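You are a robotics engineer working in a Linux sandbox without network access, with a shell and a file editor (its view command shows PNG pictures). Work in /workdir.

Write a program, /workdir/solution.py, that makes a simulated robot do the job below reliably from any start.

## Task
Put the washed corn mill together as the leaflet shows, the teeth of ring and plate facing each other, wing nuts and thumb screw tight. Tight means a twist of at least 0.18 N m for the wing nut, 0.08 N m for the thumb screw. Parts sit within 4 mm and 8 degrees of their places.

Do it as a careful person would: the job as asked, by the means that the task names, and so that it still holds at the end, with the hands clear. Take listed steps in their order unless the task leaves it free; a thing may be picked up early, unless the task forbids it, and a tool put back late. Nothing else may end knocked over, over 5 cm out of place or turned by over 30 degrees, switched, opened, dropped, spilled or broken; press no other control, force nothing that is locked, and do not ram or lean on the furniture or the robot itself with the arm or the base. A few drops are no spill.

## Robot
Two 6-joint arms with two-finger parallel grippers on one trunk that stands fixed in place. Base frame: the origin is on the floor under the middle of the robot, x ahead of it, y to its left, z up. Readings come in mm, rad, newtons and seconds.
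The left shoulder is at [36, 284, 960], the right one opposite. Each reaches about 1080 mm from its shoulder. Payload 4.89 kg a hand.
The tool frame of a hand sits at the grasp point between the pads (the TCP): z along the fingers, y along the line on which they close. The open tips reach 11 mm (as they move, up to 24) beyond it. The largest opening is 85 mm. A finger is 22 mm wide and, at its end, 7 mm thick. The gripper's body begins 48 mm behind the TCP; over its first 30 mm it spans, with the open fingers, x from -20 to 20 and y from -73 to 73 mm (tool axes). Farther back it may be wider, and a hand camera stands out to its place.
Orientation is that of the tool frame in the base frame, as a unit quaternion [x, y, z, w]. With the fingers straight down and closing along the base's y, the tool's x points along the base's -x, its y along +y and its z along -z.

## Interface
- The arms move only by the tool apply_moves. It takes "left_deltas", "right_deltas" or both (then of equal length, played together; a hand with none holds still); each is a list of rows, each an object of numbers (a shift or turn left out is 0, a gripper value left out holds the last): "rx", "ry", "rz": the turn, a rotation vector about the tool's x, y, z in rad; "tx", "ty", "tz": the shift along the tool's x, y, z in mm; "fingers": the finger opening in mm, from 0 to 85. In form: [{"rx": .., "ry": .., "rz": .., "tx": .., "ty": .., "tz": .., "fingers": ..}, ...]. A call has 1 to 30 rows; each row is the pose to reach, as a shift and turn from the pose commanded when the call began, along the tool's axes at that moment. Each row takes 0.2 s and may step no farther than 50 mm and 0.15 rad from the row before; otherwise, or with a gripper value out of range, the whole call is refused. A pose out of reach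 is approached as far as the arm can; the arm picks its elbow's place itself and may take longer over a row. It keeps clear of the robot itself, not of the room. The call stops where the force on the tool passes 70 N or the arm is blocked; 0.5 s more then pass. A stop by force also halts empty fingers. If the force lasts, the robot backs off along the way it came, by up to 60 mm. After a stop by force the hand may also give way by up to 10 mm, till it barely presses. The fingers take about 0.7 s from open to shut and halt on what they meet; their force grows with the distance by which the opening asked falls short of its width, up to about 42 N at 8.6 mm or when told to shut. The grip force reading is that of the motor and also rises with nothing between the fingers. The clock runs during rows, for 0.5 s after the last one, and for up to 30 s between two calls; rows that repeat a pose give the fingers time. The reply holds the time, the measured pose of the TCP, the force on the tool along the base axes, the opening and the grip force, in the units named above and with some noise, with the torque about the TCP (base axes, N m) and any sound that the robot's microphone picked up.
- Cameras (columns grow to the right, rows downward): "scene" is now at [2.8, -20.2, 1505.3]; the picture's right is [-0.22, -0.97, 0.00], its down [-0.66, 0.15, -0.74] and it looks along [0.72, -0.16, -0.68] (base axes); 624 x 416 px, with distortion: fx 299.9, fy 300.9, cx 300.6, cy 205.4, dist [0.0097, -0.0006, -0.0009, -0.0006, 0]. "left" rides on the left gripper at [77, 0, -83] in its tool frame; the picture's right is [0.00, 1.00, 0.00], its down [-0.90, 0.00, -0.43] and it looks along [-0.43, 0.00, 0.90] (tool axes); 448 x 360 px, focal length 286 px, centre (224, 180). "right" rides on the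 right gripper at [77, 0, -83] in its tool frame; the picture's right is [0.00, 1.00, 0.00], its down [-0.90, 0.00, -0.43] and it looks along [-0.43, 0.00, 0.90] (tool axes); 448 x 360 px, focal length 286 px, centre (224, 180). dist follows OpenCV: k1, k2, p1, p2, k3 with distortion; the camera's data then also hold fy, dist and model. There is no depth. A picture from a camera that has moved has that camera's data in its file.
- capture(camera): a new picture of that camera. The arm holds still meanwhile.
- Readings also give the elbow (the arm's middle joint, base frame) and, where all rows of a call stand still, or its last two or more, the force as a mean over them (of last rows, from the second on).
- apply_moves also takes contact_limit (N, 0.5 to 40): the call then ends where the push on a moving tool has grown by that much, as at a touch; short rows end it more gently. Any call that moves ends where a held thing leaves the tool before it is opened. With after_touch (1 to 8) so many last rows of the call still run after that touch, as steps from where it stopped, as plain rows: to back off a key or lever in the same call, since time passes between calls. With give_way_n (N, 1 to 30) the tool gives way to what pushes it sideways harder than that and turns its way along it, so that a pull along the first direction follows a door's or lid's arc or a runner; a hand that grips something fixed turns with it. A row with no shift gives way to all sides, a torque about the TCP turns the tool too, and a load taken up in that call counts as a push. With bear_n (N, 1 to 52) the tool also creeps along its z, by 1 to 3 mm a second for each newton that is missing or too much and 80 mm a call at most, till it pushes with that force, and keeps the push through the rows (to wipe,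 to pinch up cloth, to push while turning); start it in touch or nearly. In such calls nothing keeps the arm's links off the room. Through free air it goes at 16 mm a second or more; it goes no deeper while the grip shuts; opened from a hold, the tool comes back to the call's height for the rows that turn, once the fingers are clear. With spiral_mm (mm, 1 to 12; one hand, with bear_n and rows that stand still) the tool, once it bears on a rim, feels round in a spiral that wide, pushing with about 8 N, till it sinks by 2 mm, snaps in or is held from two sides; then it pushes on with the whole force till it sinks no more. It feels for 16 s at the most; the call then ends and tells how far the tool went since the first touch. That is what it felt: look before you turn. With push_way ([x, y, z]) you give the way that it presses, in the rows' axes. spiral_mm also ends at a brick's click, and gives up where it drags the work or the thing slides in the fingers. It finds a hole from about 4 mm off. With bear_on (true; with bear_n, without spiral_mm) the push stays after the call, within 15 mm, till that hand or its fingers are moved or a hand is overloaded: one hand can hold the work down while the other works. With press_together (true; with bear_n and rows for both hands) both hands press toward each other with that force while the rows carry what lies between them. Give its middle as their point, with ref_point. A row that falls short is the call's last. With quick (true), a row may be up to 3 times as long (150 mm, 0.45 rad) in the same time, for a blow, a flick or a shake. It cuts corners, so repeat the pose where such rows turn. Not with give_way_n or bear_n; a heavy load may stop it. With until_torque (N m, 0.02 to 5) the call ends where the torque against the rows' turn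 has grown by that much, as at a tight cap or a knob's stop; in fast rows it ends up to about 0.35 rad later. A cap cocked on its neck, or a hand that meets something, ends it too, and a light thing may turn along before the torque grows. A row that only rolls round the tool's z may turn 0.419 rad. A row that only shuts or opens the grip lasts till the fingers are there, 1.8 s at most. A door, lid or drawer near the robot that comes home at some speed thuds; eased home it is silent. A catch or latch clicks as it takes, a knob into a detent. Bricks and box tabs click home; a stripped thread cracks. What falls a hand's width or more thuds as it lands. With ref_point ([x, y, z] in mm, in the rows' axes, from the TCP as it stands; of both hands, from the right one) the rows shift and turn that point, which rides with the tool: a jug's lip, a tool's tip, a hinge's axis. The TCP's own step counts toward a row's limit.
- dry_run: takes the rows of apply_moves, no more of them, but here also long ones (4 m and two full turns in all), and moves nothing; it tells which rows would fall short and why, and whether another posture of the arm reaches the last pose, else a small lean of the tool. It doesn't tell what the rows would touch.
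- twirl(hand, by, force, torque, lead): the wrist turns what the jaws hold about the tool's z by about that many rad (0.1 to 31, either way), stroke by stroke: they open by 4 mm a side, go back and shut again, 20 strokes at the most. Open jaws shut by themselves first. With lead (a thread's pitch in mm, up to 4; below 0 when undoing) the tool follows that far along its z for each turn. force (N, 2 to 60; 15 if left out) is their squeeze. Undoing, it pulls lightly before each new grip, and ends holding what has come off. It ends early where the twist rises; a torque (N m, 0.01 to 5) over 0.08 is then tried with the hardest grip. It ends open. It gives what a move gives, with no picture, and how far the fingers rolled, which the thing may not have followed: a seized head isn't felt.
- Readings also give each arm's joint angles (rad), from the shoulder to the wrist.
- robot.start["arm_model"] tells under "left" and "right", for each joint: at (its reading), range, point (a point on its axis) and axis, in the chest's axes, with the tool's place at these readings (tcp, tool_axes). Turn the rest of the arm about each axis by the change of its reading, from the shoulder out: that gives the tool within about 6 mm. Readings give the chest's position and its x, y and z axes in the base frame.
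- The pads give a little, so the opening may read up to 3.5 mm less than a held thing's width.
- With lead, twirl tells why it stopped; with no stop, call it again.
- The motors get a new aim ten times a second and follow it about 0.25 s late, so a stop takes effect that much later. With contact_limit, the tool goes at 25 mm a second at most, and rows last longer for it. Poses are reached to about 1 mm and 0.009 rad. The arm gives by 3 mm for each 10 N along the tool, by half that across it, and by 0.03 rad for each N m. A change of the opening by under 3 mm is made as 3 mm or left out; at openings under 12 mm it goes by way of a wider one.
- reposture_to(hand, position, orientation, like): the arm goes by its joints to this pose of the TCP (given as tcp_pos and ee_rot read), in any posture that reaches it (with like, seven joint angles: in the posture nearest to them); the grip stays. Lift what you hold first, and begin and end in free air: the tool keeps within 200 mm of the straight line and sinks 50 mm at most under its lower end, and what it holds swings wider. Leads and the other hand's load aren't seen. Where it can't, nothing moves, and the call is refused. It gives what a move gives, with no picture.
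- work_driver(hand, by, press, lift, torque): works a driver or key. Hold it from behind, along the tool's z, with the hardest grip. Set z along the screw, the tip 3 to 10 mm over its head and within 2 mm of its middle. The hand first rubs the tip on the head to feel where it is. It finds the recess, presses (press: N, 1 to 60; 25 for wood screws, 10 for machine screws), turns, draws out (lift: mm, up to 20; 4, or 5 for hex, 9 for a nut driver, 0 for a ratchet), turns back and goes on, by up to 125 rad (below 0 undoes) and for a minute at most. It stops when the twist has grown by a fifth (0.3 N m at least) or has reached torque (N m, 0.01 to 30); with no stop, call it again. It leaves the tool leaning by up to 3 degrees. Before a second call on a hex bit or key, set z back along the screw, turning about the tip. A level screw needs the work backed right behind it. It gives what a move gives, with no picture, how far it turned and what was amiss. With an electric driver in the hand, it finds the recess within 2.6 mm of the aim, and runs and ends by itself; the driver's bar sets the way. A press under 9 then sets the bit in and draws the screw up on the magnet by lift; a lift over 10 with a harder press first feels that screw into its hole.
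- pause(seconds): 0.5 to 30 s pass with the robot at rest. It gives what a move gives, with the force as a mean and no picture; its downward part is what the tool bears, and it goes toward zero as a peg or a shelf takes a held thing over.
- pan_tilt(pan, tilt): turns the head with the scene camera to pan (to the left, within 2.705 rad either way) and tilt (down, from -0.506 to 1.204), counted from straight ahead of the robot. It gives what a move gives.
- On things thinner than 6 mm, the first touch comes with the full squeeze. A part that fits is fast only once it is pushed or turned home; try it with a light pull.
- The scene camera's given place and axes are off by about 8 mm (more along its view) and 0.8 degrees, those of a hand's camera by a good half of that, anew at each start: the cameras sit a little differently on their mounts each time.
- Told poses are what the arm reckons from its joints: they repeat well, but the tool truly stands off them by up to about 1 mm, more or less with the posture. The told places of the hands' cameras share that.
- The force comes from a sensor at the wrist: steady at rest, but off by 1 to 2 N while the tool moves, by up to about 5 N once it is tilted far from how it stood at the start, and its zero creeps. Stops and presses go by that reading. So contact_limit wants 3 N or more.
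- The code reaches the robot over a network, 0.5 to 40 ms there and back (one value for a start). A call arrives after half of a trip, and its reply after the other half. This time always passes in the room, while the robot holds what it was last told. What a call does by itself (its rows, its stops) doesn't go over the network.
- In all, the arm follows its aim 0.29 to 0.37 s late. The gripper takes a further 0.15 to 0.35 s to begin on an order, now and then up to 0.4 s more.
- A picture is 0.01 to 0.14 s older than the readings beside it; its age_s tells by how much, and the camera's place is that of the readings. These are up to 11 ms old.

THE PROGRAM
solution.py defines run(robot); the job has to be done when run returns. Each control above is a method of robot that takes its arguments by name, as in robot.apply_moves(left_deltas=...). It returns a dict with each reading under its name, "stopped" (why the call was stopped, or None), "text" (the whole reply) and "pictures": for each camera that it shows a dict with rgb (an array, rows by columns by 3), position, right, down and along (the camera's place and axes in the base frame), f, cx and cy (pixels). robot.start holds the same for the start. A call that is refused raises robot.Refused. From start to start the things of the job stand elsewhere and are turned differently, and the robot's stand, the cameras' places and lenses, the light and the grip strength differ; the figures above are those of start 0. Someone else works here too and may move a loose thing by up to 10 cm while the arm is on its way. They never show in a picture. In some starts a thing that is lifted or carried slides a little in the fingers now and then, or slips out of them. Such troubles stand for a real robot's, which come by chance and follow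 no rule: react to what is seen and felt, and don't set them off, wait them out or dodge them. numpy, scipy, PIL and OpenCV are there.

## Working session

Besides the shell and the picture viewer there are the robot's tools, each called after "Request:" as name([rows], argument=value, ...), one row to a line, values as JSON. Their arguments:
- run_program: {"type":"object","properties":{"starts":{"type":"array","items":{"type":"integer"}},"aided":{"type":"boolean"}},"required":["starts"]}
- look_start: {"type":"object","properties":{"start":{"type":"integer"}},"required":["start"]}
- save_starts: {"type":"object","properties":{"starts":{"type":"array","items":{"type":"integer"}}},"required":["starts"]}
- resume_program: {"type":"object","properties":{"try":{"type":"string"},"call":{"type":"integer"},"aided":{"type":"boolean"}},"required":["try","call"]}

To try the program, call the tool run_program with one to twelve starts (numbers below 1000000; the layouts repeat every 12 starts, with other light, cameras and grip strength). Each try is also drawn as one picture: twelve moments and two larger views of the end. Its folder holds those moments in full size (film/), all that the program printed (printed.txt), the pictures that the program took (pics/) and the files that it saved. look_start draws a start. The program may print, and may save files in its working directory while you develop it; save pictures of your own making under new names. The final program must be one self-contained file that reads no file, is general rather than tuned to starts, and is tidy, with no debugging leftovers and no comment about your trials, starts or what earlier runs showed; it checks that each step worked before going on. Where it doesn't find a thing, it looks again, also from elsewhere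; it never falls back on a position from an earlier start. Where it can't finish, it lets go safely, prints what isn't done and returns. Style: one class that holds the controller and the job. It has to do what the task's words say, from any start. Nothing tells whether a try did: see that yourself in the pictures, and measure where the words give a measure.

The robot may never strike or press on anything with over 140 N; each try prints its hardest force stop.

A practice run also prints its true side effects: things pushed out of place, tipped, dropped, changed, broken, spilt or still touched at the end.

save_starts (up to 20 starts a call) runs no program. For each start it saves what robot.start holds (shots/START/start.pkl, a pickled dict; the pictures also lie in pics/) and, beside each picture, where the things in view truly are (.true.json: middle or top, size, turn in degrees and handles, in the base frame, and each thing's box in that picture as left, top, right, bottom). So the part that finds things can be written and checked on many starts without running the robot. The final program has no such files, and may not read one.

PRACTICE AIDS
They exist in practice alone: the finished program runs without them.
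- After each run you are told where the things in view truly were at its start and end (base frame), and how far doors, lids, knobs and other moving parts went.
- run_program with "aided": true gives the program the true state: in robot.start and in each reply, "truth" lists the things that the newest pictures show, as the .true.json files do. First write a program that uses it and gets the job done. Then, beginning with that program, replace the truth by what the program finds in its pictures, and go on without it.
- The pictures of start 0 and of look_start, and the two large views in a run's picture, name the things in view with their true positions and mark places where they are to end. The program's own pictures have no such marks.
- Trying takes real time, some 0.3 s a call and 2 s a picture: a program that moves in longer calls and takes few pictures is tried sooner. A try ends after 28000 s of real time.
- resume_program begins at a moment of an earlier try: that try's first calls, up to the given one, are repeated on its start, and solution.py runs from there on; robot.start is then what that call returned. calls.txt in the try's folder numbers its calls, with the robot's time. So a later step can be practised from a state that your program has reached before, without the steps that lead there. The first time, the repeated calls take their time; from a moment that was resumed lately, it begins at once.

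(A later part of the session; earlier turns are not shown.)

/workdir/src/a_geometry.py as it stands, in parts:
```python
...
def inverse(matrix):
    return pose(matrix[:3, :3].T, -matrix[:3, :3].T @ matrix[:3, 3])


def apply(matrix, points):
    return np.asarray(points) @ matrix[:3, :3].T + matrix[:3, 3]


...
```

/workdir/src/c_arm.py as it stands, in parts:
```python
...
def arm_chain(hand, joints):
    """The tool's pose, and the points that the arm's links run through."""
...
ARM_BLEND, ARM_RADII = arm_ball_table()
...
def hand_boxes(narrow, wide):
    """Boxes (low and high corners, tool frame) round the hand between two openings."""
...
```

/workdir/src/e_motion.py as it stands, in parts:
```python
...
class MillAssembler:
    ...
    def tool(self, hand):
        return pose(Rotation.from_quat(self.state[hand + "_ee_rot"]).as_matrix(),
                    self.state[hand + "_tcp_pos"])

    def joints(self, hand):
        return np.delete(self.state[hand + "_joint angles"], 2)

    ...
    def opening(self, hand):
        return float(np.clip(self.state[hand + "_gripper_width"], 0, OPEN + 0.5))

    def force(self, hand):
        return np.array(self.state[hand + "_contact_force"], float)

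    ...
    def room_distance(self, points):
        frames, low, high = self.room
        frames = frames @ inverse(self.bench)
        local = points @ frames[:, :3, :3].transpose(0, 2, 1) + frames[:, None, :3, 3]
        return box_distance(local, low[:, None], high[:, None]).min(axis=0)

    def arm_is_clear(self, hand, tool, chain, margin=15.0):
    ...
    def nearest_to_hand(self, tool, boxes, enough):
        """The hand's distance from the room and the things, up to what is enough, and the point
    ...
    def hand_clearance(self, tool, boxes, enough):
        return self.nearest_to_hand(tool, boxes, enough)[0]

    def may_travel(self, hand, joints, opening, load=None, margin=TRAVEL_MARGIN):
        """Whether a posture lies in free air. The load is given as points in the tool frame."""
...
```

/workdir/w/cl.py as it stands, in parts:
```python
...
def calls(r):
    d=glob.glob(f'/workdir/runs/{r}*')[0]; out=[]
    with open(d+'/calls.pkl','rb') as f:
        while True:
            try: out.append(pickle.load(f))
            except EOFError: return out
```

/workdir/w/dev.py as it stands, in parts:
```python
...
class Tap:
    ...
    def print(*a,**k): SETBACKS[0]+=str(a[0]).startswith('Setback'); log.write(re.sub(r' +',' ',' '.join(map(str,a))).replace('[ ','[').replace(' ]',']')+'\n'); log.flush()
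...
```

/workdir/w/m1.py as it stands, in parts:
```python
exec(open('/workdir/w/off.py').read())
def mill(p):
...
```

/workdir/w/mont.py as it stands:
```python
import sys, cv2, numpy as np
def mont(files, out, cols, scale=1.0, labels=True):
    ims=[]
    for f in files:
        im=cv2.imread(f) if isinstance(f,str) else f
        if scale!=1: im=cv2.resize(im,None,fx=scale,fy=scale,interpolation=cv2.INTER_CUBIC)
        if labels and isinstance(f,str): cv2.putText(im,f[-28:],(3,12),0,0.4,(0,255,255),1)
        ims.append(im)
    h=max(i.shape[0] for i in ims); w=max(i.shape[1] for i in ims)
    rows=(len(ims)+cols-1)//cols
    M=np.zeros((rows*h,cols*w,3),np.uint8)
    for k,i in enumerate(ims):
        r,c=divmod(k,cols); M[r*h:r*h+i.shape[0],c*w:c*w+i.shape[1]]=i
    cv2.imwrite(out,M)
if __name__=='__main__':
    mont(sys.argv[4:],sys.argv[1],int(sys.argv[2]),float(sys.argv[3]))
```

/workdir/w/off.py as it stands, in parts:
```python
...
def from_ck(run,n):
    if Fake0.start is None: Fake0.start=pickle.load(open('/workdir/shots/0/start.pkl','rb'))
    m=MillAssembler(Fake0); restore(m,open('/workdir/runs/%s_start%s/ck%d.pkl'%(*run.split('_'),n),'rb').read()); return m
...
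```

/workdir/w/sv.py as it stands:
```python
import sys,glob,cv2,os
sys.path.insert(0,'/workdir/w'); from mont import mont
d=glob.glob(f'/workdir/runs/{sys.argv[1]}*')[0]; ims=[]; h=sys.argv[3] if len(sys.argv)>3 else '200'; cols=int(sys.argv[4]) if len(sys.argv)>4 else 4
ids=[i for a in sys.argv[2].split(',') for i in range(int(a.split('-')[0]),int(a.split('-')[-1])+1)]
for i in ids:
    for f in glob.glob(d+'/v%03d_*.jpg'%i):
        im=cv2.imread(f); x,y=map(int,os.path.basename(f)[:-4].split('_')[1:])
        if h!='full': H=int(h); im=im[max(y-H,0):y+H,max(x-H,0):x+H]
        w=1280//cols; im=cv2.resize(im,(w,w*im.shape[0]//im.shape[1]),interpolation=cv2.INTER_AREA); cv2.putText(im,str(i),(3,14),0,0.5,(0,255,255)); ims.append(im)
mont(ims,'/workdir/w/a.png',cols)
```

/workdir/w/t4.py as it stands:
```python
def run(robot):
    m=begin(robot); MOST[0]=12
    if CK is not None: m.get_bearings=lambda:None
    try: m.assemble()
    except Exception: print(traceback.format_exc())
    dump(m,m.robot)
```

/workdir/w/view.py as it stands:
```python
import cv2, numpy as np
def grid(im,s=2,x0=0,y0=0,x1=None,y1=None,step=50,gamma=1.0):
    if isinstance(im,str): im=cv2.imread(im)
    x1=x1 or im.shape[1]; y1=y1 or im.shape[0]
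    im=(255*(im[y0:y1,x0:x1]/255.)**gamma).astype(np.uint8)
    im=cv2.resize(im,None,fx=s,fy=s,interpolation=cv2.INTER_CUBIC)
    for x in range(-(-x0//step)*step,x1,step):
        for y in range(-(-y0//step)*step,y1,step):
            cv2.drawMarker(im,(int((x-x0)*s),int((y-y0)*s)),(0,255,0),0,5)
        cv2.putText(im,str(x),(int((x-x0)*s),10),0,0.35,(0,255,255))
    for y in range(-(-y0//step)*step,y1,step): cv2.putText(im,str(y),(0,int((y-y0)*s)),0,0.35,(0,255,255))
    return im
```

```bash
cd /workdir; cat w/cl.py; sed -n 80,140p w/off.py | grep -n "def " ; sed -n 22,50p runs/033_start102/log.txt | cut -c1-250
```

```text
import pickle,sys,glob
def calls(r):
    d=glob.glob(f'/workdir/runs/{r}*')[0]; out=[]
    with open(d+'/calls.pkl','rb') as f:
        while True:
            try: out.append(pickle.load(f))
            except EOFError: return out
24:def cal_run(r):
26:def face_on(v,p,half,s,up=Z,gamma=0.8):
29:def truth_of(v,name,near=None):
32:def bench_of(s):
35:def all_truth(V):
46:def from_ck(run,n):
50:def views_of(run,a,b):
61:def drops_of(pat):
 at grasp [-0.22 0.63 -0.32 0. -0. 0.] [0. -0.1 -0.2]
 closed 14 13.7 22.1 [-0.1 -0.8 0.1]
 lifted 13.7 [0. -0.2 -2.9] [0.03 -0.16 0.]
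 in hand 0.57 0.57 [0.06 1.44 0.08] [-0.29 -0.03 0.23] at [-8.8 113. 193.9] up [0.98 0.21 0.]
 in hand 0.62 0.62 [0. 0. 0.] [0. -0. 0.] at [-0.1 112.4 149.] up [0.98 0.22 -0.]
 drift [-0.48 -1.42 -0.81] clearance 0
 in hand 0.6 0.6 [0. 0. 0.] [0. 0. 0.] at [0.3 38.5 148.8] up [0.97 0.22 0.]
 drift [-1.48 -0.78 -0.75] clearance 0
[67] apply_moves stopped in row 8 (left hand): the force on the tool changed by as much as was asked; the commanded pose now lies on the row's line, as far along as the tool got
 pushed [0. 0.] gap 0.1 skew 0.4 [0.68 -0. 0.29] [0. 0. -2.4]
== checkpoint 70 clock 174.5 cpu 32 pic 6 MB 234
 inspect 2 0.64 0.64 mill 0.61 [0.23 -0.64 -0.93] [0.23 -0. 0.33] at [0.2 -50.9 148.6] up [0.97 0.22 0.]
##### ring
== checkpoint 75 clock 188.2 cpu 33 pic 8 MB 234
 tumbled 0.38 0.39 0
examined ring 2 0.38 at [-207. 21.6 36.9] up [-0.03 1. -0.01]
 plan l 3.7 w58 ox10 d11.0 | lean0 az89 s1 c6.0 | lean15 az179 s1 c1.8
 pre-grasp 0.52 0.42 [-0.86 -0.02 -0.31] [-0.08 -0. -0.07] at [-207.9 21.6 36.3] up [-0.03 1. -0.01]
 at grasp [0.13 -0.43 -0.68 0. -0. 0.] [-0.1 -0.5 0.4]
 closed 58 57.6 22.0 [0.1 -0.2 0.1]
 lifted 57.6 [-0.1 0.2 -1.2] [-0.01 0. -0.01]
 in hand 0.49 0.49 [0.03 0.32 -0.03] [0.08 0.19 0.42] at [-0.2 100.4 163.8] up [-0.3 0.96 -0.]
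[91] apply_moves heard: thud|stopped in row 4 (left hand): the held thing left the tool; the commanded pose is now the measured one
[93] apply_moves heard: thud, thud
Setback: the ring slipped out of the fingers.
== checkpoint 94 clock 235.1 cpu 36 pic 12 MB 235
 inspect 2 0.14 0.19 mill 0.56 [-11.16 6.55 -36.19] [3.78 -0.01 -11.27] at [-10.5 9.8 113.5] up [0. 1. 0.07]
== checkpoint 99 clock 249.8 cpu 37 pic 14 MB 235
 inspect 2 0.59 0.59 mill 0.62 [0.01 -0.55 -0.56] [-0.41 0. 0.08] at [0. -50.9 148.9] up [0.98 0.22 -0.01]
```

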